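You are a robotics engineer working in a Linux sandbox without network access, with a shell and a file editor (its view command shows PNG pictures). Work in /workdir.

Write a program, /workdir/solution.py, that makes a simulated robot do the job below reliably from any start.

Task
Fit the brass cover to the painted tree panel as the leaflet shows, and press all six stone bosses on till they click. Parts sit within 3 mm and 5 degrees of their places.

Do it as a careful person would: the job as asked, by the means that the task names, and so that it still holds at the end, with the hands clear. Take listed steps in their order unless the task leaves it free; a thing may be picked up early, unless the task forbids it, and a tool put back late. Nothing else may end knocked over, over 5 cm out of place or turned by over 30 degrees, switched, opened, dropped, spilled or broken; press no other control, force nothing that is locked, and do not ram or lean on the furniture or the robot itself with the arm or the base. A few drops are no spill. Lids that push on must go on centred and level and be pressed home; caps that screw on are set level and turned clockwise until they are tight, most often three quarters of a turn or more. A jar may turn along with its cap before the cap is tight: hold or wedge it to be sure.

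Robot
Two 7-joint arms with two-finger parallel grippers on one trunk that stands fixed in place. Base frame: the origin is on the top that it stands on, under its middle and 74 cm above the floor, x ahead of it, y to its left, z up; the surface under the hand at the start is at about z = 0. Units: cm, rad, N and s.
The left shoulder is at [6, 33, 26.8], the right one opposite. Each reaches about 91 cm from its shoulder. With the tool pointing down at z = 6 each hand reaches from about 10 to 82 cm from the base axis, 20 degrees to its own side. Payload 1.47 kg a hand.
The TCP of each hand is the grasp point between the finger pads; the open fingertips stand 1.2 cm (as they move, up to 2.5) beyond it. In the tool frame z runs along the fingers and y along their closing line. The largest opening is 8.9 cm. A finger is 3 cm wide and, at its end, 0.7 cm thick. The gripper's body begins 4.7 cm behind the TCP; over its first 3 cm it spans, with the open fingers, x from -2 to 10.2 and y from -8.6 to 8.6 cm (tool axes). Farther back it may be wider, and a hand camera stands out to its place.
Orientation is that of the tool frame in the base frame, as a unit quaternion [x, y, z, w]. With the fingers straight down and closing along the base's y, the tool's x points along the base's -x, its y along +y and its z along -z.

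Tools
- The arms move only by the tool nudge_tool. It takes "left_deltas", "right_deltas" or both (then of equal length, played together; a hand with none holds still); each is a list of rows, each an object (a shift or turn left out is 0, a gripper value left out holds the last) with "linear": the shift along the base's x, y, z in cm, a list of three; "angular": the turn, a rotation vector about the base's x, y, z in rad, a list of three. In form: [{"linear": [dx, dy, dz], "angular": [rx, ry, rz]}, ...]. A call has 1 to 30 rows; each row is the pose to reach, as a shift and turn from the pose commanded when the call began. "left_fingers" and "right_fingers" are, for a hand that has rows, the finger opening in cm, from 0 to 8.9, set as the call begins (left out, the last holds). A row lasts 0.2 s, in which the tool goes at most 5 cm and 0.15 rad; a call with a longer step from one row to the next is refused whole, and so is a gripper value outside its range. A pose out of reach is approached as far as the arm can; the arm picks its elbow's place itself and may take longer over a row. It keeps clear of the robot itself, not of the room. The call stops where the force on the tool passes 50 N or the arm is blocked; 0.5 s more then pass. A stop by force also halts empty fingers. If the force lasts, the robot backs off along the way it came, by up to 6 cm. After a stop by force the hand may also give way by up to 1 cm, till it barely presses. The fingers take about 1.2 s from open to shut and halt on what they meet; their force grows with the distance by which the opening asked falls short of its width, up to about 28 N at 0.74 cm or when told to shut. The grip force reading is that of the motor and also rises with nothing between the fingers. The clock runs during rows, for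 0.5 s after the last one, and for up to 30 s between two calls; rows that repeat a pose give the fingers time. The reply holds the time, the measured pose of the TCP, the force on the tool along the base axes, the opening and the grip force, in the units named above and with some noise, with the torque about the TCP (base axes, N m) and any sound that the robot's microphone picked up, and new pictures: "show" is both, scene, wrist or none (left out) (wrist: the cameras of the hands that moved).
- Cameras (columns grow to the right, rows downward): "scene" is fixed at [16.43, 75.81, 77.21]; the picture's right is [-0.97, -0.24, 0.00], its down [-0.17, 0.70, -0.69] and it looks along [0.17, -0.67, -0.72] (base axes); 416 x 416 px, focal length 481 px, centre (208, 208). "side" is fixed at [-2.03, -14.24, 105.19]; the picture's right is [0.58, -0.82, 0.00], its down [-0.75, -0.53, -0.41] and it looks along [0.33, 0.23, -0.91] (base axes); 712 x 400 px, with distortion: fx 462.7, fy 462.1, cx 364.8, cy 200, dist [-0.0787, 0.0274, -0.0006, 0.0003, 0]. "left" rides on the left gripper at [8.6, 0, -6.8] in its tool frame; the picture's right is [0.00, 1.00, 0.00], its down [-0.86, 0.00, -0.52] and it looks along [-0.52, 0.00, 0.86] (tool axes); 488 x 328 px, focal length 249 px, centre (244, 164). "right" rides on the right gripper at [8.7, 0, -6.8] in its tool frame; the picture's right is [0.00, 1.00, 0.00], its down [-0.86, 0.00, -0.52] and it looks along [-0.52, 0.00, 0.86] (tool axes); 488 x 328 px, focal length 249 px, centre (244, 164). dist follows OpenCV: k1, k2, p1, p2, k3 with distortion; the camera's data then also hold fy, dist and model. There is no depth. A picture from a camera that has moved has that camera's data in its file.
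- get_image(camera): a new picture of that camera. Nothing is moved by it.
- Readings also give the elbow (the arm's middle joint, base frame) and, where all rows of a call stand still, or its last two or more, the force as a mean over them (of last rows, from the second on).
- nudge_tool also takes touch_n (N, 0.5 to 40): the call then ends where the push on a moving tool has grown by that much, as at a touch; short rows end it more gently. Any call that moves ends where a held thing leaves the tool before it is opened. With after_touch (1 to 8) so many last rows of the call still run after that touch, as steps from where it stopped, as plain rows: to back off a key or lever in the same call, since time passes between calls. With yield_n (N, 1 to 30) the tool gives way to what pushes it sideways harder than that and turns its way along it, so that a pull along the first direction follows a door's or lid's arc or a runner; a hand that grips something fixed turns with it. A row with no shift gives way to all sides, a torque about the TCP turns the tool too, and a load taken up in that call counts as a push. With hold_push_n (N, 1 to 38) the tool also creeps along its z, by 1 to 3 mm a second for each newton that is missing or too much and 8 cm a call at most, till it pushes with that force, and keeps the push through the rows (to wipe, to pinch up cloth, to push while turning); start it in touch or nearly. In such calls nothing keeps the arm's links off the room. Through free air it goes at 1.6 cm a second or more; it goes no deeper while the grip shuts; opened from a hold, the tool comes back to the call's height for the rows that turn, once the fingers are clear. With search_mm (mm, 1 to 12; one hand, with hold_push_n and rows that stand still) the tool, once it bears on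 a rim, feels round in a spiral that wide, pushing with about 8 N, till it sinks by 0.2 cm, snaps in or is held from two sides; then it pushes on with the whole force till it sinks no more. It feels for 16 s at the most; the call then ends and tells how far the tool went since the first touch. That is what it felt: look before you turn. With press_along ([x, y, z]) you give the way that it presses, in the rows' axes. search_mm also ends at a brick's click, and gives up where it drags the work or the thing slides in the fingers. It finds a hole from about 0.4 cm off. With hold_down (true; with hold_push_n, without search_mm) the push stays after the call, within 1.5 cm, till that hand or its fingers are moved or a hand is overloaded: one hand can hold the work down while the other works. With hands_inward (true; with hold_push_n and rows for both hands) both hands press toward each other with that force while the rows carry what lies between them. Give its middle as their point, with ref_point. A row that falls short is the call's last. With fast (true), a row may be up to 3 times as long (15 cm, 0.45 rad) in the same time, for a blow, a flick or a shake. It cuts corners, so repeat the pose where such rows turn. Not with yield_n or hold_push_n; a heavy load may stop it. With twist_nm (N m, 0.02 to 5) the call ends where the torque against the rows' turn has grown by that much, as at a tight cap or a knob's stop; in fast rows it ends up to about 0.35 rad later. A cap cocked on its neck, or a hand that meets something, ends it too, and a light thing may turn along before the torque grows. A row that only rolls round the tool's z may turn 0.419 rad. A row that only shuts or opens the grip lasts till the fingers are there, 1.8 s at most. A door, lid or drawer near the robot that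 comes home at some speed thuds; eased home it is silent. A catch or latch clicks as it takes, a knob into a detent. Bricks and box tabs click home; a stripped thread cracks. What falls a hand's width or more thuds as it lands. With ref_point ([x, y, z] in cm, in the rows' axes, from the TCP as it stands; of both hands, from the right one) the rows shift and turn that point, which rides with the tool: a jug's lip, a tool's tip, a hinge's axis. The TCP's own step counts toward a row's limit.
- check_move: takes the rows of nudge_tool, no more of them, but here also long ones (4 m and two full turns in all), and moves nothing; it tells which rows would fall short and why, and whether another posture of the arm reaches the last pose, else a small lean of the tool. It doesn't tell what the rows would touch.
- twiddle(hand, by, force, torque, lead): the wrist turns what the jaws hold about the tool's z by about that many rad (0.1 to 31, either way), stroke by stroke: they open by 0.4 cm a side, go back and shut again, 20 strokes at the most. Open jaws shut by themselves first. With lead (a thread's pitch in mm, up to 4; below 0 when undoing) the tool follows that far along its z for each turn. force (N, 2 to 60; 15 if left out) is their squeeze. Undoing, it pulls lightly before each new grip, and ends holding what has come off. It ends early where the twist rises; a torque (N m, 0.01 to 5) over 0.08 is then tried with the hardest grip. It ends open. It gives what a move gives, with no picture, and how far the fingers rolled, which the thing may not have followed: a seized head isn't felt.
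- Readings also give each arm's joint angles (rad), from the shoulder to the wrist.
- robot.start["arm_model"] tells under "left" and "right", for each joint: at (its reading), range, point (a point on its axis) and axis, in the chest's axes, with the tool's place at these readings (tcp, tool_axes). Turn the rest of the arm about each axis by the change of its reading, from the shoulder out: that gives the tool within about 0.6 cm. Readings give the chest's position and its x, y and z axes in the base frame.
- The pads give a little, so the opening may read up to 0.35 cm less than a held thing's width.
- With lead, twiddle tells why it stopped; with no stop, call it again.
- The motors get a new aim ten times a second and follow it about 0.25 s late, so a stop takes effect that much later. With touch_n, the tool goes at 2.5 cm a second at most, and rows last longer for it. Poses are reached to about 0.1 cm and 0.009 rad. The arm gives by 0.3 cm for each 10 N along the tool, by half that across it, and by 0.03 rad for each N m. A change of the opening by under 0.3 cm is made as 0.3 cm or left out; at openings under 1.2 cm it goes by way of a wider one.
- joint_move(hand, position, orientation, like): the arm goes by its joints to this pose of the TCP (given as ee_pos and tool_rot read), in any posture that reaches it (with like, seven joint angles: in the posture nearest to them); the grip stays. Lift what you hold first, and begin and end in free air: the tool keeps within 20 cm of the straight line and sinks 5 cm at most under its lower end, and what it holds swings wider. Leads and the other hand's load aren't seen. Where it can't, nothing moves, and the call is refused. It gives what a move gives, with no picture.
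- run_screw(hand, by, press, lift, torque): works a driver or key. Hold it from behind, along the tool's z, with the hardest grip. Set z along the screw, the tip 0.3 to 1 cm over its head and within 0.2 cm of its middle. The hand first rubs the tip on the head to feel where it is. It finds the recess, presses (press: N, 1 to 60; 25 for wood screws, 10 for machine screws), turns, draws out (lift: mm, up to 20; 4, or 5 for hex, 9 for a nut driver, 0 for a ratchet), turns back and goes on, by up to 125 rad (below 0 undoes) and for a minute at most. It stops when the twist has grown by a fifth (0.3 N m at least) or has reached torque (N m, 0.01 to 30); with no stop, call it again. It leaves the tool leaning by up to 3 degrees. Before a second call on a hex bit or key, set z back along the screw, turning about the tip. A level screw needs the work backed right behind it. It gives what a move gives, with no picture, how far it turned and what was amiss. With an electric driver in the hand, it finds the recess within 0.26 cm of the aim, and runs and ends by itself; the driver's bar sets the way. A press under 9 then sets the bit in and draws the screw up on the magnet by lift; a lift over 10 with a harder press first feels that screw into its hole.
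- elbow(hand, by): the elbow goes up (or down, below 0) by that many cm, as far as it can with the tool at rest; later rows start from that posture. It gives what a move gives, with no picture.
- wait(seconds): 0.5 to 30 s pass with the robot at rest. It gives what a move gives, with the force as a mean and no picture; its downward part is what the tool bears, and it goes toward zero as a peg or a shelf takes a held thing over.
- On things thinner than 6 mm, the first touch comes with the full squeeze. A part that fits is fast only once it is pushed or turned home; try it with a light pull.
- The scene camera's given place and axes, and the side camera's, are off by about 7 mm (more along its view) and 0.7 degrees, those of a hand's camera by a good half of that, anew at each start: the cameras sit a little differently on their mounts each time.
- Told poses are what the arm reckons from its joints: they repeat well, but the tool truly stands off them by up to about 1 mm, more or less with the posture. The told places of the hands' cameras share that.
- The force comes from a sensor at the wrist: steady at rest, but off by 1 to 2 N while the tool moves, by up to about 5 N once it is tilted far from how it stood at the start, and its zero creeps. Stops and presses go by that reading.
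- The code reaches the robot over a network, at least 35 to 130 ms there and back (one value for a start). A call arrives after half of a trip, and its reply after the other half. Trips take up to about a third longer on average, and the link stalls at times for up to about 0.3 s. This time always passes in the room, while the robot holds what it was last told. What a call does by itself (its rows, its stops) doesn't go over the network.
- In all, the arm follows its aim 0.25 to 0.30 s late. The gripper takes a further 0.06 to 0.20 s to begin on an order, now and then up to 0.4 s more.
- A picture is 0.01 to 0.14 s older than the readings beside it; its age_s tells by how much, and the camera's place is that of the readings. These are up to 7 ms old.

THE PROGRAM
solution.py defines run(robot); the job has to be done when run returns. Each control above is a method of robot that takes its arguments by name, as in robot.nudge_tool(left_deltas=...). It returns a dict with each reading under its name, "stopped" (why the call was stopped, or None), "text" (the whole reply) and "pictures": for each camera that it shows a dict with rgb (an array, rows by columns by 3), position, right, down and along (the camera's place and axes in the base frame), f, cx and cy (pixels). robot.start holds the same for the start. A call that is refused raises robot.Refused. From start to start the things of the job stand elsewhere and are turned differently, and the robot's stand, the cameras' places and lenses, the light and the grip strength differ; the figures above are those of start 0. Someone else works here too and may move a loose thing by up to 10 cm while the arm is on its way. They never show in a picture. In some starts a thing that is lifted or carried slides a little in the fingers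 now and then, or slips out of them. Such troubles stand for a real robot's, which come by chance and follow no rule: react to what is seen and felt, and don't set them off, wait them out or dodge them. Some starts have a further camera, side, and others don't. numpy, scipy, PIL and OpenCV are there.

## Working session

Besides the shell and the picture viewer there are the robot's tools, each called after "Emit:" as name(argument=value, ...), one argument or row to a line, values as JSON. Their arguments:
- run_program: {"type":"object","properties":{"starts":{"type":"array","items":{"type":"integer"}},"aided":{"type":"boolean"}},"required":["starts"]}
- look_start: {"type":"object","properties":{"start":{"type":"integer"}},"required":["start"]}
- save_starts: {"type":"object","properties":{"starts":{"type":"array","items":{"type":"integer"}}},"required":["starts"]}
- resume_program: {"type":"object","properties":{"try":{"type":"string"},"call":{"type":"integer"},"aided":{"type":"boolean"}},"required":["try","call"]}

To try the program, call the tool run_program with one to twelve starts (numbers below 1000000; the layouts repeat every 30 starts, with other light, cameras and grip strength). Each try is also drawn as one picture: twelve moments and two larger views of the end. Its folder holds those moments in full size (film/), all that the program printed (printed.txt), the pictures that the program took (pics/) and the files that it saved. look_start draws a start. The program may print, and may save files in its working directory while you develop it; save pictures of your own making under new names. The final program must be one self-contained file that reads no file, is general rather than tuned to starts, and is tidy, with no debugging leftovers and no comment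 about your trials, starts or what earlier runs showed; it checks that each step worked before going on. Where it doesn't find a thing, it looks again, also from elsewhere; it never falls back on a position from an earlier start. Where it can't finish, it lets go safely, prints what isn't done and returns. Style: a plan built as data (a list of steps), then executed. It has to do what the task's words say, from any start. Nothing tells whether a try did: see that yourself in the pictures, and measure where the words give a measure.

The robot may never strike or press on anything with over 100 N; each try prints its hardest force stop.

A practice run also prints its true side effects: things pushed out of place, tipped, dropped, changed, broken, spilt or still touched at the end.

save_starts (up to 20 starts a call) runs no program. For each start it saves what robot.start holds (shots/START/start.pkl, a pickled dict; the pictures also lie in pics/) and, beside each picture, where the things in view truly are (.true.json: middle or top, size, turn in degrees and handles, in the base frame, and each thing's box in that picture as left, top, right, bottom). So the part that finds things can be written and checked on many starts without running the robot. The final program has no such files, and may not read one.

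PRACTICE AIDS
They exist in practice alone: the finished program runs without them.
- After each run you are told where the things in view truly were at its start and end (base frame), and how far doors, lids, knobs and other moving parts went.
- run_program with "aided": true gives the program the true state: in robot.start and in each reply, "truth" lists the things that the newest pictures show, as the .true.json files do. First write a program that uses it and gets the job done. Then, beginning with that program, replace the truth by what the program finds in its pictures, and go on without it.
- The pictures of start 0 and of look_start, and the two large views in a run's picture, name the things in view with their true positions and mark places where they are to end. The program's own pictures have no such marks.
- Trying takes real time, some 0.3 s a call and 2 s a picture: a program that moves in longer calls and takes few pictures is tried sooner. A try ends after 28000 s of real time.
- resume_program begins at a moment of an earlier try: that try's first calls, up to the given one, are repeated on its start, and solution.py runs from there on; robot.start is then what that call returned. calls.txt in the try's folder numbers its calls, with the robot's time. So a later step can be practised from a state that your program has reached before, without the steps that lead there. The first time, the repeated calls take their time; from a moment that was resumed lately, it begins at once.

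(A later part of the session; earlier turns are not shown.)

Emit:
run_program(
  starts=[0,1,2,11,12,13,14,15,16,20,22,23],
)

```text
start 0: the program ran to its end; ended at 791 s after 525 calls; force stops 0; side effects: none; picture: runs/010_start0/film.png
truly, at the start (base frame, cm): long brass strip middle [35.6, 11.6, 1.8], turned -180.0 degrees; long brass strip middle [35.2, 23.6, 1.8], turned 163.0 degrees; short brass strip middle [42.9, -16.9, 1.8], turned -156.0 degrees; short brass strip middle [35.3, -30.5, 1.8], turned -23.0 degrees; brass arch middle [21.2, -19.4, 1.6], turned 167.0 degrees; red stone boss middle [42.4, 43.4, 1.0], turned -23.0 degrees; red stone boss middle [19.6, 16.2, 1.4], turned -136.0 degrees; red stone boss middle [19.7, 32.8, 1.4], turned 155.0 degrees; red stone boss middle [46.3, 33.9, 2.2], turned 117.0 degrees; green stone boss middle [18.2, 24.6, 0.9], turned 76.0 degrees; green stone boss middle [26.1, 41.3, 1.0], turned 174.0 degrees; painted tree panel middle [35.9, 0.0, 3.5], turned -90.0 degrees; brass cover work board middle [35.9, 0.0, 1.0], turned -90.0 degrees; brass cover leaflet middle [61.9, 0.0, 13.3], turned -90.0 degrees
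truly, at the end (base frame, cm): long brass strip middle [36.0, 6.8, 4.2], turned 0.0 degrees; long brass strip middle [36.0, -7.0, 4.2], turned 0.0 degrees; short brass strip middle [44.9, -0.1, 4.2], turned -90.0 degrees; short brass strip middle [27.1, -0.1, 4.2], turned 90.0 degrees; brass arch middle [21.2, -19.4, 1.6], turned 166.0 degrees; red stone boss middle [27.1, 6.9, 5.8], turned -155.0 degrees; red stone boss middle [44.9, -6.9, 5.8], turned -12.0 degrees; red stone boss middle [19.7, 32.8, 1.4], turned 156.0 degrees; red stone boss middle [44.9, 6.9, 5.8], turned 71.0 degrees; green stone boss middle [18.2, 24.6, 0.9], turned 76.0 degrees; green stone boss middle [26.1, 41.3, 1.0], turned 174.0 degrees

start 1: the program ran to its end; ended at 594 s after 404 calls; force stops 0; side effects: none; picture: runs/010_start1/film.png
truly, at the start (base frame, cm): long brass strip middle [32.9, 12.0, 1.8], turned 0.0 degrees; long brass strip middle [47.6, 34.6, 1.2], turned -78.0 degrees; short brass strip middle [41.9, -29.5, 1.8], turned -90.0 degrees; short brass strip middle [35.9, -29.5, 1.8], turned -90.0 degrees; brass arch middle [17.6, -20.5, 1.8], turned 142.0 degrees; red stone boss middle [20.6, 6.7, 2.2], turned -68.0 degrees; red stone boss middle [22.4, 31.5, 2.2], turned -44.0 degrees; red stone boss middle [14.5, 16.1, 1.4], turned 14.0 degrees; red stone boss middle [28.7, 33.3, 2.2], turned 17.0 degrees; green stone boss middle [40.4, 21.1, 2.2], turned 165.0 degrees; green stone boss middle [12.8, 5.7, 0.9], turned 43.0 degrees; brass cover leaflet middle [56.9, -5.0, 13.3], turned -90.0 degrees; painted tree panel middle [30.9, -5.0, 3.5], turned -90.0 degrees; brass cover work board middle [30.9, -5.0, 1.0], turned -90.0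 degrees
truly, at the end (base frame, cm): long brass strip middle [30.9, -12.0, 4.2], turned 180.0 degrees; long brass strip middle [31.0, 1.9, 4.2], turned 180.0 degrees; short brass strip middle [39.8, -5.2, 4.2], turned -90.0 degrees; short brass strip middle [22.0, -5.0, 4.2], turned -90.0 degrees; brass arch middle [17.6, -20.5, 1.8], turned 142.0 degrees; red stone boss middle [39.9, 1.8, 5.8], turned -39.0 degrees; red stone boss middle [22.4, 31.5, 2.2], turned -44.0 degrees; red stone boss middle [39.8, -12.0, 5.8], turned 68.0 degrees; red stone boss middle [28.7, 33.3, 2.2], turned 17.0 degrees; green stone boss middle [40.4, 21.1, 2.2], turned 165.0 degrees; green stone boss middle [12.8, 5.7, 0.9], turned 43.0 degrees

start 2: the program ran to its end; ended at 805 s after 490 calls; force stops 0; side effects: none; picture: runs/010_start2/film.png
truly, at the start (base frame, cm): long brass strip middle [37.9, 7.0, 1.8], turned 0.0 degrees; long brass strip middle [19.6, 19.8, 1.4], turned -98.0 degrees; short brass strip middle [46.6, -38.9, 1.8], turned 98.0 degrees; short brass strip middle [38.0, -40.1, 1.8], turned 98.0 degrees; brass arch middle [20.0, -14.0, 1.5], turned 70.0 degrees; red stone boss middle [52.2, 25.8, 1.0], turned 94.0 degrees; red stone boss middle [26.5, 27.7, 2.2], turned 94.0 degrees; red stone boss middle [33.6, 1.1, 2.2], turned -41.0 degrees; red stone boss middle [21.6, -1.7, 2.2], turned 47.0 degrees; green stone boss middle [40.2, 26.7, 2.2], turned 12.0 degrees; green stone boss middle [43.5, 22.5, 2.2], turned 28.0 degrees; brass cover leaflet middle [62.2, -15.1, 13.3], turned -90.0 degrees; painted tree panel middle [35.9, -10.0, 3.5], turned -90.0 degrees; brass cover work board middle [35.9, -10.0, 1.0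], turned -90.0 degrees
truly, at the end (base frame, cm): long brass strip middle [35.9, -16.9, 4.2], turned 180.0 degrees; long brass strip middle [19.6, 19.8, 1.4], turned -98.0 degrees; short brass strip middle [46.6, -38.9, 1.8], turned 98.0 degrees; short brass strip middle [38.0, -40.1, 1.8], turned 98.0 degrees; brass arch middle [20.0, -14.0, 1.5], turned 70.0 degrees; red stone boss middle [52.2, 25.8, 1.0], turned 94.0 degrees; red stone boss middle [26.5, 27.7, 2.2], turned 94.0 degrees; red stone boss middle [33.6, 1.1, 2.2], turned -41.0 degrees; red stone boss middle [21.6, -1.7, 2.2], turned 47.0 degrees; green stone boss middle [40.2, 26.7, 2.2], turned 12.0 degrees; green stone boss middle [43.5, 22.5, 2.2], turned 28.0 degrees

start 11: the program ran to its end; ended at 721 s after 489 calls; force stops 0; side effects: none; picture: runs/010_start11/film.png
truly, at the start (base frame, cm): long brass strip middle [40.3, -2.1, 1.8], turned 172.0 degrees; long brass strip middle [39.8, 5.9, 1.8], turned 6.0 degrees; short brass strip middle [48.8, -47.8, 1.8], turned 104.0 degrees; short brass strip middle [33.4, -43.6, 1.8], turned -167.0 degrees; brass arch middle [23.7, -34.2, 1.8], turned -15.0 degrees; red stone boss middle [30.1, 24.2, 2.2], turned 146.0 degrees; red stone boss middle [18.3, 22.4, 1.0], turned -6.0 degrees; red stone boss middle [50.8, 13.1, 2.2], turned 119.0 degrees; red stone boss middle [21.4, 13.0, 2.2], turned -1.0 degrees; green stone boss middle [32.5, 18.6, 2.2], turned 98.0 degrees; green stone boss middle [43.4, 27.9, 0.9], turned -27.0 degrees; painted tree panel middle [35.9, -15.0, 3.5], turned -90.0 degrees; brass cover work board middle [35.9, -15.0, 1.0], turned -90.0 degrees; brass cover leaflet middle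 [61.9, -15.0, 13.3], turned -90.0 degrees
truly, at the end (base frame, cm): long brass strip middle [36.1, -8.2, 4.2], turned 180.0 degrees; long brass strip middle [36.1, -22.0, 4.2], turned 180.0 degrees; short brass strip middle [27.2, -15.1, 4.2], turned -90.0 degrees; short brass strip middle [45.0, -15.1, 4.2], turned -90.0 degrees; brass arch middle [39.5, -15.2, 4.2], turned -90.0 degrees; red stone boss middle [44.9, -22.0, 5.8], turned 101.0 degrees; red stone boss middle [27.1, -22.0, 5.8], turned -25.0 degrees; red stone boss middle [44.9, -8.2, 5.8], turned 74.0 degrees; red stone boss middle [27.1, -8.2, 5.8], turned -16.0 degrees; green stone boss middle [37.8, -11.5, 5.8], turned 68.0 degrees; green stone boss middle [37.8, -18.7, 5.8], turned 2.0 degrees

start 12: the program ran to its end; ended at 331 s after 182 calls; force stops 0; side effects: none; picture: runs/010_start12/film.png
truly, at the start (base frame, cm): long brass strip middle [25.3, 35.7, 1.7], turned 93.0 degrees; long brass strip middle [32.9, 18.5, 1.8], turned 0.0 degrees; short brass strip middle [42.4, -33.9, 1.8], turned 88.0 degrees; short brass strip middle [33.5, -38.1, 1.8], turned 98.0 degrees; brass arch middle [21.1, -28.3, 1.8], turned -80.0 degrees; red stone boss middle [31.9, 33.9, 2.2], turned 70.0 degrees; red stone boss middle [43.8, 3.6, 2.2], turned 8.0 degrees; red stone boss middle [37.7, 30.8, 2.2], turned -28.0 degrees; red stone boss middle [11.2, 20.2, 1.2], turned 84.0 degrees; green stone boss middle [43.6, 24.5, 2.2], turned -11.0 degrees; green stone boss middle [18.8, 25.5, 2.2], turned 12.0 degrees; brass cover leaflet middle [56.9, -5.0, 13.3], turned -90.0 degrees; painted tree panel middle [30.9, -5.0, 3.5], turned -90.0 degrees; brass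 cover work board middle [30.9, -5.0, 1.0], turned -90.0 degrees
truly, at the end (base frame, cm): long brass strip middle [25.3, 35.7, 1.7], turned 93.0 degrees; long brass strip middle [30.9, -11.9, 4.2], turned -180.0 degrees; short brass strip middle [42.4, -33.9, 1.8], turned 88.0 degrees; short brass strip middle [33.5, -38.1, 1.8], turned 98.0 degrees; brass arch middle [21.1, -28.3, 1.8], turned -80.0 degrees; red stone boss middle [31.9, 33.9, 2.2], turned 70.0 degrees; red stone boss middle [43.8, 3.6, 2.2], turned 8.0 degrees; red stone boss middle [37.7, 30.8, 2.2], turned -28.0 degrees; red stone boss middle [11.2, 20.2, 1.2], turned 84.0 degrees; green stone boss middle [43.6, 24.5, 2.2], turned -11.0 degrees; green stone boss middle [18.8, 25.5, 2.2], turned 12.0 degrees

start 13: the program ran to its end; ended at 684 s after 464 calls; force stops 0; side effects: none; picture: runs/010_start13/film.png
truly, at the start (base frame, cm): long brass strip middle [36.2, 8.9, 1.8], turned 7.0 degrees; long brass strip middle [37.9, 18.5, 1.8], turned 0.0 degrees; short brass strip middle [52.1, -35.4, 1.6], turned 160.0 degrees; short brass strip middle [30.3, -32.8, 1.8], turned -41.0 degrees; brass arch middle [19.2, -18.2, 1.3], turned -89.0 degrees; red stone boss middle [47.7, 24.7, 2.2], turned 105.0 degrees; red stone boss middle [22.6, 23.9, 2.2], turned -162.0 degrees; red stone boss middle [28.8, 34.0, 2.2], turned 83.0 degrees; red stone boss middle [21.2, 30.1, 2.2], turned 64.0 degrees; green stone boss middle [18.5, 7.5, 0.9], turned -162.0 degrees; green stone boss middle [52.3, 32.0, 1.0], turned 145.0 degrees; brass cover leaflet middle [61.9, -5.0, 13.3], turned -90.0 degrees; painted tree panel middle [35.9, -5.0, 3.5], turned -90.0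 degrees; brass cover work board middle [35.9, -5.0, 1.0], turned -90.0 degrees
truly, at the end (base frame, cm): long brass strip middle [36.0, 1.9, 4.2], turned -180.0 degrees; long brass strip middle [36.0, -11.9, 4.2], turned 180.0 degrees; short brass strip middle [27.1, -5.0, 4.2], turned -90.0 degrees; short brass strip middle [45.0, -5.1, 4.2], turned 90.0 degrees; brass arch middle [39.5, -5.0, 4.2], turned -90.0 degrees; red stone boss middle [44.9, 1.9, 5.8], turned 76.0 degrees; red stone boss middle [27.1, 1.8, 5.8], turned -179.0 degrees; red stone boss middle [44.9, -11.9, 5.8], turned 41.0 degrees; red stone boss middle [27.1, -12.0, 5.8], turned 37.0 degrees; green stone boss middle [37.8, -8.6, 5.8], turned 75.0 degrees; green stone boss middle [37.8, -1.4, 5.8], turned 116.0 degrees

start 14: the program ran to its end; ended at 429 s after 288 calls; force stops 0; side effects: cover red2 is still touched; picture: runs/010_start14/film.png
truly, at the start (base frame, cm): long brass strip middle [37.9, 7.0, 1.8], turned 0.0 degrees; long brass strip middle [22.9, 18.1, 1.8], turned -6.0 degrees; short brass strip middle [46.9, -34.5, 1.8], turned -90.0 degrees; short brass strip middle [34.2, -39.3, 1.8], turned -171.0 degrees; brass arch middle [31.8, -27.7, 1.8], turned -18.0 degrees; red stone boss middle [50.1, 19.6, 2.2], turned -16.0 degrees; red stone boss middle [17.0, 29.5, 1.0], turned 31.0 degrees; red stone boss middle [37.0, 24.1, 2.2], turned 12.0 degrees; red stone boss middle [22.0, -8.8, 2.2], turned -88.0 degrees; green stone boss middle [25.6, 26.1, 2.2], turned 111.0 degrees; green stone boss middle [45.1, 31.8, 0.9], turned -151.0 degrees; painted tree panel middle [35.9, -10.0, 3.5], turned -90.0 degrees; brass cover leaflet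 middle [61.9, -10.0, 13.3], turned -90.0 degrees; brass cover work board middle [35.9, -10.0, 1.0], turned -90.0 degrees
truly, at the end (base frame, cm): long brass strip middle [36.0, -17.0, 4.2], turned 180.0 degrees; long brass strip middle [36.0, -3.2, 4.2], turned 180.0 degrees; short brass strip middle [44.9, -10.0, 4.2], turned 90.0 degrees; short brass strip middle [27.1, -10.1, 4.2], turned -90.0 degrees; brass arch middle [31.8, -27.7, 1.8], turned -18.0 degrees; red stone boss middle [27.1, -3.2, 5.8], turned -76.0 degrees; red stone boss middle [33.6, 17.1, 9.3], turned 152.0 degrees; red stone boss middle [44.9, -17.0, 5.8], turned -19.0 degrees; red stone boss middle [44.9, -3.2, 5.8], turned -133.0 degrees; green stone boss middle [25.6, 26.1, 2.2], turned 111.0 degrees; green stone boss middle [45.1, 31.8, 0.9], turned -151.0 degrees; painted tree panel middle [36.0, -10.1, 3.5], turned -90.0 degrees; brass cover work board middle [35.9, -10.0, 1.0], turned -90.0 degrees; brass cover leaflet middle [61.9, -10.0, 13.3], turned -90.0 degrees

start 15: the program ran to its end; ended at 532 s after 333 calls; force stops 0; side effects: cover red4 is still touched; picture: runs/010_start15/film.png
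truly, at the start (base frame, cm): long brass strip middle [21.2, 27.7, 1.8], turned -61.0 degrees; long brass strip middle [27.7, 13.3, 1.8], turned -172.0 degrees; short brass strip middle [46.9, -34.5, 1.8], turned -90.0 degrees; short brass strip middle [28.5, -38.1, 1.8], turned 162.0 degrees; brass arch middle [26.8, -27.7, 1.8], turned -147.0 degrees; red stone boss middle [21.1, 5.7, 2.2], turned 45.0 degrees; red stone boss middle [49.3, 27.8, 2.2], turned -15.0 degrees; red stone boss middle [42.3, 24.9, 2.2], turned 78.0 degrees; red stone boss middle [32.6, 34.7, 1.1], turned 4.0 degrees; green stone boss middle [44.3, 3.6, 2.2], turned -178.0 degrees; green stone boss middle [43.8, 33.8, 0.9], turned 120.0 degrees; brass cover leaflet middle [62.0, -15.0, 13.3], turned -90.0 degrees; painted tree panel middle [35.9, -10.0, 3.5], turned -90.0 degrees; brass cover work board middle [35.9, -10.0, 1.0], turned -90.0 degrees
truly, at the end (base frame, cm): long brass strip middle [36.0, -3.3, 4.2], turned -180.0 degrees; long brass strip middle [36.0, -17.1, 4.2], turned 0.0 degrees; short brass strip middle [44.9, -10.2, 4.2], turned -90.0 degrees; short brass strip middle [27.2, -10.2, 4.2], turned -90.0 degrees; brass arch middle [26.8, -27.7, 1.8], turned -147.0 degrees; red stone boss middle [27.1, -3.2, 5.8], turned 47.0 degrees; red stone boss middle [44.9, -17.0, 5.8], turned -16.0 degrees; red stone boss middle [44.9, -3.2, 5.8], turned 47.0 degrees; red stone boss middle [32.6, 34.7, 9.2], turned 4.0 degrees; green stone boss middle [44.3, 3.6, 2.2], turned -178.0 degrees; green stone boss middle [43.8, 33.8, 0.9], turned 120.0 degrees; painted tree panel middle [36.0, -10.1, 3.5], turned -90.0 degrees; brass cover work board middle [35.9, -10.0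, 1.0], turned -90.0 degrees

start 16: the program ran to its end; ended at 606 s after 409 calls; force stops 0; side effects: none; picture: runs/010_start16/film.png
truly, at the start (base frame, cm): long brass strip middle [21.5, 12.7, 1.8], turned -16.0 degrees; long brass strip middle [17.3, 24.2, 1.8], turned -169.0 degrees; short brass strip middle [41.9, -29.5, 1.8], turned -90.0 degrees; short brass strip middle [33.2, -34.6, 1.8], turned 75.0 degrees; brass arch middle [21.1, -27.2, 1.8], turned -135.0 degrees; red stone boss middle [42.2, 30.5, 2.2], turned -90.0 degrees; red stone boss middle [44.8, 40.0, 1.1], turned 158.0 degrees; red stone boss middle [18.1, 32.5, 2.2], turned -23.0 degrees; red stone boss middle [12.3, -2.2, 1.0], turned 47.0 degrees; green stone boss middle [41.2, 16.6, 2.2], turned 21.0 degrees; green stone boss middle [23.6, 33.5, 2.2], turned 35.0 degrees; brass cover leaflet middle [56.9, -5.0, 13.3], turned -90.0 degrees; painted tree panel middle [30.9, -5.0, 3.5], turned -90.0 degrees; brass cover work board middle [30.9, -5.0, 1.0], turned -90.0 degrees
truly, at the end (base frame, cm): long brass strip middle [30.9, -12.0, 4.2], turned 180.0 degrees; long brass strip middle [30.9, 1.8, 4.2], turned 0.0 degrees; short brass strip middle [39.9, -5.1, 4.2], turned -90.0 degrees; short brass strip middle [22.0, -5.1, 4.2], turned 90.0 degrees; brass arch middle [34.4, -5.1, 4.2], turned -90.0 degrees; red stone boss middle [39.8, 1.8, 5.8], turned -134.0 degrees; red stone boss middle [39.8, -12.0, 5.8], turned 94.0 degrees; red stone boss middle [22.0, 1.8, 5.8], turned 7.0 degrees; red stone boss middle [22.0, -12.0, 5.8], turned 75.0 degrees; green stone boss middle [32.7, -8.7, 5.8], turned 39.0 degrees; green stone boss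 middle [32.7, -1.5, 5.8], turned 5.0 degrees

start 20: the program ran to its end; ended at 585 s after 392 calls; force stops 0; side effects: none; picture: runs/010_start20/film.png
truly, at the start (base frame, cm): long brass strip middle [32.3, 28.3, 1.8], turned -6.0 degrees; long brass strip middle [46.6, 34.6, 1.8], turned 4.0 degrees; short brass strip middle [46.3, -29.9, 1.8], turned 79.0 degrees; short brass strip middle [37.1, -23.6, 1.8], turned -90.0 degrees; brass arch middle [20.6, -22.6, 1.6], turned 9.0 degrees; red stone boss middle [25.0, 22.1, 2.2], turned 36.0 degrees; red stone boss middle [56.0, 27.9, 1.1], turned 115.0 degrees; red stone boss middle [33.3, 41.4, 1.4], turned 111.0 degrees; red stone boss middle [29.2, 12.8, 2.2], turned 163.0 degrees; green stone boss middle [21.5, 6.8, 2.2], turned 156.0 degrees; green stone boss middle [21.1, 15.6, 2.2], turned 98.0 degrees; painted tree panel middle [35.9, 0.0, 3.5], turned -90.0 degrees; brass cover work board middle [35.9, 0.0, 1.0], turned -90.0 degrees; brass cover leaflet middle [61.9, 0.0, 13.3], turned -90.0 degrees
truly, at the end (base frame, cm): long brass strip middle [36.0, -6.9, 4.2], turned -180.0 degrees; long brass strip middle [36.0, 6.8, 4.2], turned -180.0 degrees; short brass strip middle [27.2, 0.0, 4.2], turned 90.0 degrees; short brass strip middle [44.9, -0.1, 4.2], turned -90.0 degrees; brass arch middle [20.6, -22.6, 1.6], turned 9.0 degrees; red stone boss middle [44.9, -6.9, 5.8], turned 6.0 degrees; red stone boss middle [56.0, 27.9, 1.1], turned 115.0 degrees; red stone boss middle [27.1, 6.9, 5.8], turned 164.0 degrees; red stone boss middle [44.9, 6.9, 5.8], turned -151.0 degrees; green stone boss middle [21.5, 6.8, 2.2], turned 156.0 degrees; green stone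 boss middle [21.1, 15.6, 2.2], turned 98.0 degrees

start 22: the program ran to its end; ended at 270 s after 158 calls; force stops 0; side effects: none; picture: runs/010_start22/film.png
truly, at the start (base frame, cm): long brass strip middle [44.2, -0.1, 1.8], turned -93.0 degrees; long brass strip middle [32.9, 23.5, 1.8], turned 0.0 degrees; short brass strip middle [42.1, -20.4, 1.8], turned -86.0 degrees; short brass strip middle [31.1, -17.8, 1.8], turned -79.0 degrees; brass arch middle [16.5, -25.2, 1.8], turned -88.0 degrees; red stone boss middle [36.2, 36.5, 2.2], turned -177.0 degrees; red stone boss middle [18.9, 23.8, 2.2], turned 50.0 degrees; red stone boss middle [28.6, 35.0, 2.2], turned -123.0 degrees; red stone boss middle [18.4, 29.6, 2.2], turned 23.0 degrees; green stone boss middle [31.0, 13.2, 2.2], turned 128.0 degrees; green stone boss middle [47.0, 25.3, 1.0], turned -127.0 degrees; brass cover leaflet middle [56.9, 0.0, 13.3], turned -90.0 degrees; painted tree panel middle [30.9, 0.0, 3.5], turned -90.0 degrees; brass cover work board middle [30.9, 0.0, 1.0], turned -90.0 degrees
truly, at the end (base frame, cm): long brass strip middle [44.2, -0.1, 1.8], turned -93.0 degrees; long brass strip middle [32.9, 23.5, 1.8], turned 0.0 degrees; short brass strip middle [42.1, -20.4, 1.8], turned -86.0 degrees; short brass strip middle [31.1, -17.8, 1.8], turned -79.0 degrees; brass arch middle [16.5, -25.2, 1.8], turned -88.0 degrees; red stone boss middle [36.2, 36.5, 2.2], turned -177.0 degrees; red stone boss middle [18.9, 23.8, 2.2], turned 50.0 degrees; red stone boss middle [28.6, 35.0, 2.2], turned -123.0 degrees; red stone boss middle [18.4, 29.6, 2.2], turned 23.0 degrees; green stone boss middle [31.0, 13.2, 2.2], turned 128.0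 degrees; green stone boss middle [47.0, 25.3, 1.0], turned -127.0 degrees

start 23: the program ran to its end; ended at 628 s after 410 calls; force stops 0; side effects: none; picture: runs/010_start23/film.png
truly, at the start (base frame, cm): long brass strip middle [39.1, 15.5, 1.8], turned 178.0 degrees; long brass strip middle [40.3, 25.6, 1.8], turned 17.0 degrees; short brass strip middle [45.0, -33.9, 1.8], turned -93.0 degrees; short brass strip middle [36.6, -20.3, 1.8], turned 65.0 degrees; brass arch middle [22.5, -19.0, 1.8], turned -98.0 degrees; red stone boss middle [36.2, 45.0, 1.1], turned -8.0 degrees; red stone boss middle [41.0, 11.6, 2.2], turned 177.0 degrees; red stone boss middle [26.7, 34.5, 2.2], turned -47.0 degrees; red stone boss middle [32.0, 36.1, 2.2], turned 18.0 degrees; green stone boss middle [53.6, 40.5, 0.9], turned -51.0 degrees; green stone boss middle [46.5, 38.3, 2.2], turned 119.0 degrees; painted tree panel middle [35.9, 0.0, 3.5], turned -90.0 degrees; brass cover work board middle [35.9, 0.0, 1.0], turned -90.0 degrees; brass cover leaflet middle [61.9, 0.0, 13.3], turned -90.0 degrees
truly, at the end (base frame, cm): long brass strip middle [36.0, 6.6, 4.2], turned 180.0 degrees; long brass strip middle [35.9, -7.2, 4.2], turned 180.0 degrees; short brass strip middle [27.0, -0.3, 4.2], turned -90.0 degrees; short brass strip middle [44.9, -0.4, 4.2], turned 90.0 degrees; brass arch middle [39.4, -0.3, 4.2], turned -90.0 degrees; red stone boss middle [44.8, -7.2, 5.8], turned -143.0 degrees; red stone boss middle [44.8, 6.6, 5.8], turned -139.0 degrees; red stone boss middle [27.0, -7.1, 5.8], turned -71.0 degrees; red stone boss middle [27.0, 6.7, 5.8], turned -34.0 degrees; green stone boss middle [37.7, -3.9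, 5.8], turned 155.0 degrees; green stone boss middle [37.7, 3.3, 5.8], turned 72.0 degrees
```

```bash
cd /workdir; for s in 0 1 2 11 12 13 14 15 16 20 22 23; do echo "== $s"; grep -E "^(SETBACK|NOCLICK|Stopped|Traceback|[A-Za-z]*Error|real)" runs/010_start$s/printed.txt | cut -c1-150 | uniq -c; done
```

```text
== 0
      1 SETBACK the short brass strip slipped out of the fingers
      1 SETBACK the right hand was stopped on its way: stopped (right hand): the held thing left the tool; the commanded pose is now the measured one
      1 SETBACK joint_move was refused: it found no way there; nothing moved
      1 SETBACK the red stone boss slipped out of the fingers
      6 SETBACK joint_move was refused: it found no way there; nothing moved
      1 real 852 s, cpu 124 s
== 1
      6 SETBACK the red stone boss is no longer where it was
      1 real 667 s, cpu 78 s
== 2
      1 SETBACK the long brass strip slipped out of the fingers
      1 SETBACK the long brass strip cannot be grasped where it lies
      5 SETBACK no loose long brass strip is to be seen
      1 real 877 s, cpu 205 s
== 11
      1 SETBACK the short brass strip is no longer where it was
      1 real 855 s, cpu 67 s
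== 12
      6 SETBACK the right hand finds no clear way
      1 real 424 s, cpu 101 s
== 13
      1 real 805 s, cpu 69 s
== 14
      7 SETBACK joint_move was refused: it found no way there; nothing moved
      1 Stopped: joint_move was refused: it found no way there; nothing moved
      1 real 536 s, cpu 45 s
== 15
      1 SETBACK the long brass strip slipped out of the fingers
      1 SETBACK the fingers did not close on the short brass strip
      7 SETBACK joint_move was refused: it found no way there; nothing moved
      1 Stopped: joint_move was refused: it found no way there; nothing moved
      1 real 670 s, cpu 73 s
== 16
      1 real 717 s, cpu 51 s
== 20
      6 SETBACK the left hand finds no clear way
      1 real 673 s, cpu 73 s
== 22
      6 SETBACK the long brass strip cannot be grasped where it lies
      1 real 338 s, cpu 75 s
== 23
      1 real 780 s, cpu 47 s
```

```bash
cd /workdir && for s in 0 14 15; do echo "== $s"; grep -n -B9 -m2 "SETBACK joint_move" runs/010_start$s/printed.txt | cut -c1-190 | head -24; done
```

```text
== 0
325-   .302 t462 joint l  -> [38.93, -6.92, 14.7] F[0.6, -0.5, 0.0] w0.00 
326-   .303 t464 joint l  -> [35.14, 43.64, 42.0] F[0.3, -0.3, 0.1] w0.00 
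327-   .304 t465 nudge r {'right_fingers': 8.9} -> [35.15, -43.66, 41.95] F[0.3, 0.3, -0.4] w8.88 
328-   .305 t468 joint r  -> [26.09, 37.05, 11.78] F[0.1, 0.8, -0.5] w8.88 
329-   .307 t470 joint r  -> [19.28, 25.16, 11.86] F[-0.1, 0.9, -0.7] w8.88 
330-   .309 t472 joint r  -> [17.43, 34.15, 13.48] F[0.1, 1.0, -0.4] w8.88 
331- REC#66 red stone boss [101, 102, 103] [19.97 32.78  1.19] yaw -136.9 tilt 41.7 misfit 0.029 gain 1.32 [(0.706), (0.459)] 0.7s
332- FREE ('[31.91 13.85  4.65] yaw 60.0 tilt 160.0', '[32.   14.    2.21] yaw -66.7 tilt 20.7') 6.5
333-PICK right red stone boss tool [18.91 32.63  3.39] yaw -12.9 tilt 170.1 held [1.   0.   2.23] yaw 121.1 tilt 139.3 open 4.1 cost 4.9
334:SETBACK joint_move was refused: it found no way there; nothing moved
--
412- PANEL v132 [35.95 -0.09  0.  ] yaw -0.4 tilt 0.0 (array([-0.04,  0.02,  0.14, -0.01]), '0.02 0.28')
413-STEP bottom right red boss t589
414-   .391 t592 joint l  -> [35.06, 43.61, 41.99] F[0.6, -0.3, -0.5] w0.00 
415-   .392 t594 joint r  -> [26.17, 37.03, 11.89] F[0.0, 0.8, -0.6] w8.88 
416-   .394 t597 joint r  -> [19.39, 25.15, 11.85] F[0.0, 1.0, -0.6] w8.88 
417-   .396 t598 joint r  -> [17.53, 34.17, 13.51] F[0.0, 1.1, -0.7] w8.88 
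418- REC#83 red stone boss [133, 134, 135] [20.   32.75  1.26] yaw -136.5 tilt 40.8 misfit 0.033 gain 1.31 [(0.694), (0.454)] 0.9s
419- FREE ('[33.41 16.85  4.64] yaw 60.0 tilt 160.0', '[33.5 17.   2.2] yaw -66.8 tilt 19.8') 6.2
420-PICK right red stone boss tool [18.94 32.59  3.46] yaw -12.4 tilt 170.3 held [ 1.   -0.    2.23] yaw 121.4 tilt 140.2 open 4.1 cost 4.9
421:SETBACK joint_move was refused: it found no way there; nothing moved
== 14
289-PICK left red stone boss tool [34.31 18.32  4.08] yaw 61.8 tilt 160.0 held [-1.    0.    2.23] yaw -0.5 tilt 109.5 open 4.1 cost 2.1
290-   .273 t415 joint l  -> [34.35, 18.36, 9.75] F[-0.4, 0.2, -0.1] w8.84 
291- JUDGE#46 red stone boss [88] misfit 0.023 gain 1.32
292-   .275 t417 nudge l {'left_fingers': 4.1} -> [34.24, 18.28, 6.61] F[-0.3, 0.5, 0.2] w4.08 
293-   .276 t419 nudge l {'touch_n': 6} -> [34.39, 18.38, 4.04] F[-0.5, 0.1, 0.1] w4.08 
294-   .277 t420 nudge l {'left_fingers': 0.0} -> [34.43, 18.38, 4.1] F[0.9, -0.5, 1.9] w2.28 
295-   .278 t422 nudge l  -> [34.35, 18.38, 10.91] F[-0.3, 0.4, -0.6] w2.28 
296- FIT#47 red stone boss [89] [33.51 16.76  9.15] yaw -152.1 tilt 90.5 moved [-0.02 -0.03 -0.01] [-0.  -0.1  0. ] misfit 0.049 gain 1.11
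297- FREE ('[36.38 18.12  3.67] yaw -140.1 tilt 109.6', '[35.   17.    1.86] yaw -139.8 tilt 0.0') 3.4
298:SETBACK joint_move was refused: it found no way there; nothing moved
299-bottom right red boss: joint_move was refused: it found no way there; nothing moved
300-   .281 t424 nudge l  -> [34.34, 18.38, 10.97] F[-0.4, 0.3, -0.2] w2.28 
301- FREE ('[36.38 18.12  3.67] yaw -140.1 tilt 109.6', '[35.   17.    1.86] yaw -139.8 tilt 0.0') 3.4
302:SETBACK joint_move was refused: it found no way there; nothing moved
== 15
351-PICK left red stone boss tool [32.77 33.15  3.03] yaw -85.5 tilt 160.0 held [-1.   -0.    2.43] yaw 1.7 tilt 114.4 open 4.1 cost 3.3
352-   .320 t518 joint l  -> [32.78, 33.06, 10.01] F[-0.8, -0.5, -0.8] w8.88 
353- JUDGE#68 red stone boss [104] misfit 0.055 gain 1.27
354-   .322 t520 nudge l {'left_fingers': 4.1} -> [32.74, 33.22, 5.49] F[-0.9, -0.6, -1.1] w4.12 
355-   .323 t522 nudge l {'touch_n': 6} -> [32.79, 33.19, 3.04] F[-0.8, -0.6, -1.0] w4.12 
356-   .324 t523 nudge l {'left_fingers': 0.0} -> [32.8, 33.19, 3.04] F[-0.8, -0.6, -0.9] w2.28 
357-   .325 t525 nudge l  -> [32.76, 33.17, 11.11] F[-0.8, -0.1, -1.1] w2.28 
358- FIT#69 red stone boss [105] [32.57 34.87  9.24] yaw -93.4 tilt 85.5 moved [-0.09 -0.06  0.03] [-0.   0.1 -0. ] misfit 0.223 gain 1.54
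359- FREE ('[34.68 15.21  3.81] yaw 80.0 tilt 114.4', '[35.   17.    1.93] yaw 79.3 tilt 0.0') 4.9
360:SETBACK joint_move was refused: it found no way there; nothing moved
361-bottom right red boss: joint_move was refused: it found no way there; nothing moved
362- FREE ('[34.68 15.21  3.81] yaw 80.0 tilt 114.4', '[35.   17.    1.93] yaw 79.3 tilt 0.0') 4.9
363:SETBACK joint_move was refused: it found no way there; nothing moved
```

```bash
cd /workdir && for s in 12 20; do echo "== $s"; grep -n -B7 -m1 "SETBACK" runs/010_start$s/printed.txt | cut -c1-190 | head -24; done; echo == 1;  grep -n -B9 -m1 "SETBACK" runs/010_start1/printed.txt | cut -c1-190; echo == 2; grep -v '^   \.' runs/010_start2/printed.txt | cut -c1-150 | sed -n '/STEP left long/,$p' | grep -v "boss" | head -40; echo == 22;  grep -v '^   \.' runs/010_start22/printed.txt | cut -c1-150 | grep -v boss | head -16
```

```text
== 12
62-   .63 t97 nudge l {'left_fingers': 8.9} -> [29.18, -11.73, 13.93] F[-0.1, 0.0, -0.1] w8.89 
63-   .64 t99 joint l  -> [33.42, 40.46, 18.92] F[0.1, 0.1, 0.2] w8.89 
64-   .66 t101 joint l  -> [21.21, 27.0, 18.89] F[0.5, 0.1, 0.3] w8.89 
65- REC#15 long brass strip [28, 29] [25.35 35.56  1.73] yaw 92.8 tilt 6.4 misfit 0.016 gain 1.16 [(0.981), (0.93), (0.737), (0.75), (0.85), (0.833), (0.646), (0.638), 'pattern 0.054'] 3.5s
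66- FREE ('[33.4  16.83  4.27] yaw 60.0 tilt 175.0', '[33.5  17.    2.05] yaw 60.0 tilt 1.4') 1.8
67-PICK right long brass strip tool [25.35 35.56  3.96] yaw 92.8 tilt 180.0 held [ 0.   -0.    2.23] yaw 0.0 tilt 173.6 open 4.2 cost 2.8
68-   .68 t107 joint l  -> [35.19, 43.64, 41.98] F[0.0, -0.2, -0.3] w8.89 
69:SETBACK the right hand finds no clear way
== 20
268-   .248 t374 joint l  -> [61.03, 33.7, 12.12] F[-0.4, 0.2, 0.3] w8.87 
269-   .250 t376 joint l  -> [48.61, 33.71, 12.99] F[-0.4, 0.2, -0.1] w8.87 
270-   .251 t377 joint l  -> [49.13, 26.85, 12.02] F[0.3, 0.7, 0.3] w8.87 
271-   .253 t379 joint l  -> [51.99, 35.52, 10.4] F[-0.2, 0.1, 0.1] w8.87 
272- REC#43 red stone boss [79, 80, 81] [56.33 28.02  1.18] yaw -162.5 tilt 87.5 misfit 0.039 gain 1.20 [(0.508), (0.474)] 0.9s
273- FREE ('[39.5  16.05  4.21] yaw 20.0 tilt 165.0', '[38.   15.5   2.11] yaw -160.2 tilt 12.5') 5.0
274-PICK left red stone boss tool [54.85 27.4   3.26] yaw 23.0 tilt 120.0 held [-1.   -0.    2.43] yaw -179.7 tilt 152.5 open 3.2 cost 11.5
275:SETBACK the left hand finds no clear way
== 1
262-   .247 t375 joint l  -> [32.0, 26.5, 12.7] F[-0.3, 0.1, -0.1] w8.84 
263-   .249 t376 joint l  -> [25.94, 33.32, 14.31] F[-0.4, -0.2, -0.2] w8.84 
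264- REC#44 red stone boss [79, 80, 81] [28.68 33.29  1.85] yaw 176.2 tilt 0.0 misfit 0.059 gain 1.52 [(0.998), (0.513)] 1.4s
265-PICK right red stone boss tool [28.68 33.29  4.08] yaw 56.2 tilt 180.0 held [0.   0.   2.23] yaw -120.0 tilt 180.0 open 4.1 cost 2.5
266-   .251 t380 joint l  -> [35.18, 43.56, 41.96] F[-0.1, 0.2, -0.5] w8.84 
267-   .252 t381 joint r  -> [33.55, -43.53, 42.01] F[0.0, -0.2, -0.5] w3.20 
268-   .253 t384 joint r  -> [28.71, 33.32, 12.82] F[-0.1, 0.1, -0.6] w3.20 
269-   .254 t385 joint r  -> [28.38, 33.32, 10.31] F[0.2, -0.1, -0.6] w3.20 
270- JUDGE#45 red stone boss [82] misfit 0.384 gain 0.98
271:SETBACK the red stone boss is no longer where it was
== 2
STEP left long strip t155
 REC#27 long brass strip [40, 41] [19.47 19.93  0.6 ] yaw 83.0 tilt 0.0 misfit 0.069 gain 1.09 [(0.965), (0.964), (0.897), (0.872), (0.829), (0.815), 
SETBACK the long brass strip cannot be grasped where it lies
left long strip: the long brass strip cannot be grasped where it lies
 REC#28 short brass strip [42, 43, 44, 45, 46, 47, 48, 49] [ 46.72 -39.02   1.8 ] yaw 97.8 tilt 0.0 misfit 0.028 gain 0.63 [(0.855), (0.875), (0.698),
 REC#29 short brass strip [42, 43, 44, 45, 46, 47, 48, 49] [ 38.1  -40.24   1.8 ] yaw 98.1 tilt 0.0 misfit 0.016 gain 0.64 [(0.795), (0.781), (0.644),
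 REC#30 brass arch [42, 43, 44, 45, 46, 47, 48, 49] [ 21.57 -14.69   2.04] yaw 157.6 tilt 20.0 misfit 0.086 gain 0.52 [(0.987)] 2.4s
 REC#37 short brass strip [50, 51] [ 46.72 -38.98   1.8 ] yaw 97.9 tilt 0.0 misfit 0.018 gain 1.20 [(0.923), (0.926), (0.722), (0.716), (0.992), (0.96
 REC#38 short brass strip [52, 53] [ 38.15 -40.2    1.8 ] yaw 98.2 tilt 0.0 misfit 0.027 gain 1.15 [(0.878), (0.885), (0.664), (0.657), (1.004), (0.96
 REC#39 short brass strip [54, 55, 56, 57, 58, 59, 60, 61] [ 46.67 -38.93   1.8 ] yaw 97.8 tilt 0.0 misfit 0.025 gain 0.62 [(0.858), (0.875), (0.691),
 REC#40 short brass strip [54, 55, 56, 57, 58, 59, 60, 61] [ 38.07 -40.16   1.8 ] yaw 98.1 tilt 0.0 misfit 0.014 gain 0.64 [(0.798), (0.785), (0.644),
 REC#41 brass arch [54, 55, 56, 57, 58, 59, 60, 61] [ 21.56 -14.67   2.05] yaw 157.4 tilt 20.0 misfit 0.083 gain 0.54 [(0.998)] 1.1s
 REC#48 short brass strip [62, 63] [ 46.69 -38.96   1.8 ] yaw 97.9 tilt 0.0 misfit 0.016 gain 1.20 [(0.925), (0.932), (0.734), (0.728), (1.0), (0.97),
 REC#49 short brass strip [64, 65] [ 38.12 -40.16   1.8 ] yaw 98.1 tilt 0.0 misfit 0.022 gain 1.18 [(0.885), (0.884), (0.654), (0.647), (1.002), (0.96
 REC#50 short brass strip [66, 67, 68, 69, 70, 71, 72, 73] [ 46.66 -38.92   1.8 ] yaw 97.8 tilt 0.0 misfit 0.020 gain 0.64 [(0.859), (0.879), (0.699),
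 REC#51 short brass strip [66, 67, 68, 69, 70, 71, 72, 73] [ 38.07 -40.15   1.8 ] yaw 98.1 tilt 0.0 misfit 0.014 gain 0.64 [(0.795), (0.783), (0.647),
 REC#52 brass arch [66, 67, 68, 69, 70, 71, 72, 73] [ 21.53 -14.7    2.05] yaw 157.6 tilt 20.0 misfit 0.079 gain 0.53 [(0.999)] 1.1s
 REC#59 short brass strip [74, 75] [ 46.69 -38.94   1.8 ] yaw 97.9 tilt 0.0 misfit 0.017 gain 1.20 [(0.925), (0.933), (0.732), (0.727), (0.999), (0.97
 REC#60 short brass strip [76, 77] [ 38.12 -40.17   1.8 ] yaw 98.2 tilt 0.0 misfit 0.022 gain 1.17 [(0.88), (0.879), (0.647), (0.643), (0.998), (0.966
SETBACK no loose long brass strip is to be seen
left long strip: no loose long brass strip is to be seen
 REC#61 short brass strip [78, 79, 80, 81, 82, 83, 84, 85] [ 46.64 -38.91   1.8 ] yaw 97.8 tilt 0.0 misfit 0.028 gain 0.61 [(0.855), (0.873), (0.692),
 REC#62 short brass strip [78, 79, 80, 81, 82, 83, 84, 85] [ 38.05 -40.16   1.8 ] yaw 98.1 tilt 0.0 misfit 0.017 gain 0.64 [(0.792), (0.778), (0.643),
 REC#63 brass arch [78, 79, 80, 81, 82, 83, 84, 85] [ 21.56 -14.68   2.05] yaw 157.4 tilt 20.0 misfit 0.081 gain 0.54 [(0.998)] 0.7s
 REC#70 short brass strip [86, 87] [ 46.73 -38.97   1.8 ] yaw 97.9 tilt 0.0 misfit 0.017 gain 1.20 [(0.925), (0.93), (0.732), (0.725), (1.0), (0.972),
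 REC#71 short brass strip [88, 89] [ 38.11 -40.18   1.8 ] yaw 98.2 tilt 0.0 misfit 0.025 gain 1.17 [(0.882), (0.882), (0.655), (0.652), (1.003), (0.96
 REC#72 short brass strip [90, 91, 92, 93, 94, 95, 96, 97] [ 46.64 -38.88   1.8 ] yaw 98.1 tilt 0.0 misfit 0.024 gain 0.66 [(0.875), (0.883), (0.678),
 REC#73 short brass strip [90, 91, 92, 93, 94, 95, 96, 97] [ 38.03 -40.13   1.8 ] yaw 98.2 tilt 0.0 misfit 0.019 gain 0.64 [(0.791), (0.772), (0.641),
 REC#74 brass arch [90, 91, 92, 93, 94, 95, 96, 97] [ 21.53 -14.72   2.05] yaw 157.5 tilt 20.0 misfit 0.081 gain 0.51 [(0.984)] 1.2s
 REC#81 short brass strip [98, 99] [ 46.68 -38.93   1.8 ] yaw 97.9 tilt 0.0 misfit 0.017 gain 1.21 [(0.926), (0.932), (0.728), (0.725), (0.998), (0.97
 REC#82 short brass strip [100, 101] [ 38.15 -40.18   1.8 ] yaw 98.2 tilt 0.0 misfit 0.044 gain 1.06 [(0.858), (0.859), (0.668), (0.652), (1.0), (0.95
 REC#83 short brass strip [102, 103, 104, 105, 106, 107, 108, 109] [ 46.64 -38.92   1.8 ] yaw 97.9 tilt 0.0 misfit 0.022 gain 0.63 [(0.861), (0.878), 
 REC#84 short brass strip [102, 103, 104, 105, 106, 107, 108, 109] [ 38.02 -40.13   1.8 ] yaw 98.0 tilt 0.0 misfit 0.017 gain 0.64 [(0.795), (0.778), 
 REC#85 brass arch [102, 103, 104, 105, 106, 107, 108, 109] [ 21.56 -14.69   2.05] yaw 157.5 tilt 20.0 misfit 0.082 gain 0.53 [(0.993)] 1.4s
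 REC#92 short brass strip [110, 111] [ 46.69 -38.95   1.8 ] yaw 97.9 tilt 0.0 misfit 0.017 gain 1.20 [(0.926), (0.932), (0.733), (0.728), (0.999), (0.
 REC#93 short brass strip [112, 113] [ 38.13 -40.2    1.8 ] yaw 98.1 tilt 0.0 misfit 0.025 gain 1.18 [(0.883), (0.886), (0.663), (0.654), (1.007), (0.
SETBACK no loose long brass strip is to be seen
left long strip: no loose long brass strip is to be seen
 REC#94 short brass strip [114, 115, 116, 117, 118, 119, 120, 121] [ 46.66 -38.93   1.8 ] yaw 97.8 tilt 0.0 misfit 0.024 gain 0.61 [(0.856), (0.875), 
 REC#95 short brass strip [114, 115, 116, 117, 118, 119, 120, 121] [ 38.08 -40.17   1.8 ] yaw 98.1 tilt 0.0 misfit 0.014 gain 0.65 [(0.796), (0.781), 
== 22
ROOM panel [30.83  0.04  0.  ] yaw 0.0 tilt 0.0 leaflet [47.83  0.55  0.  ] yaw 0.0 tilt 0.0
CAL mount [-0.18 -0.18  0.29] [-0.1   0.11  0.01] panel [30.76  0.09] 0.13 misfit 0.243
CAL mount [-0.3  -0.63 -0.04] [ 0.13  0.17 -0.02] panel [30.92  0.08] -0.04 misfit 0.156
ROOM panel [30.76  0.09  0.  ] yaw 0.1 tilt 0.0 leaflet [47.83  0.55  0.  ] yaw 0.0 tilt 0.0
 REC#0 long brass strip [13, 14, 15, 16, 17, 18, 19, 20] [44.11 -0.09  1.8 ] yaw 87.1 tilt 0.0 misfit 0.027 gain 0.54 [(0.997), (0.953), (0.649), (0.6
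 REC#1 long brass strip [13, 14, 15, 16, 17, 18, 19, 20] [32.72 23.45  1.8 ] yaw 0.1 tilt 0.0 misfit 0.030 gain 0.65 [(0.985), (0.953), (0.764), (0.78
 REC#2 short brass strip [13, 14, 15, 16, 17, 18, 19, 20] [ 42.05 -20.41   1.8 ] yaw 94.6 tilt 0.0 misfit 0.016 gain 0.79 [(0.846), (0.875), (0.725), 
 REC#3 short brass strip [13, 14, 15, 16, 17, 18, 19, 20] [ 31.   -17.77   1.8 ] yaw 101.3 tilt 0.0 misfit 0.020 gain 0.70 [(0.975), (0.98), (0.686), 
 REC#4 brass arch [13, 14, 15, 16, 17, 18, 19, 20] [ 14.66 -25.18   1.8 ] yaw 1.1 tilt 0.0 misfit 0.018 gain 0.48 [(0.981)] 2.8s
STEP right long strip t54
 REC#11 long brass strip [21, 22] [44.15  0.    1.8 ] yaw 87.4 tilt 0.0 misfit 0.008 gain 0.97 [(0.99), (0.945), (0.8), (0.783), (0.849), (0.853), (0.
SETBACK the long brass strip cannot be grasped where it lies
right long strip: the long brass strip cannot be grasped where it lies
 REC#12 long brass strip [23, 24, 25, 26, 27, 28, 29, 30] [44.12 -0.06  1.8 ] yaw 87.2 tilt 0.0 misfit 0.032 gain 0.56 [(0.996), (0.953), (0.637), (0.
 REC#13 long brass strip [23, 24, 25, 26, 27, 28, 29, 30] [32.7  23.46  1.8 ] yaw 0.1 tilt 0.0 misfit 0.020 gain 0.54 [(0.995), (0.967), (0.808), (0.8
 REC#14 short brass strip [23, 24, 25, 26, 27, 28, 29, 30] [ 42.06 -20.36   1.8 ] yaw 94.7 tilt 0.0 misfit 0.016 gain 0.57 [(0.813), (0.848), (0.684),
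```

```bash
cd /workdir && python3 - <<'E'
import cv2,numpy as np,glob
t=[]
for s in range(30):
    im=cv2.imread(glob.glob(f'shots/{s}/pics/*scene.png')[0]); im=cv2.resize(im,(215,215),interpolation=cv2.INTER_AREA); cv2.putText(im,str(s),(3,14),0,0.5,(0,255,255),1); t.append(im)
cv2.imwrite('v.png',np.vstack([np.hstack(t[i:i+6]) for i in range(0,30,6)]))
E
```

```text
(no output)
```

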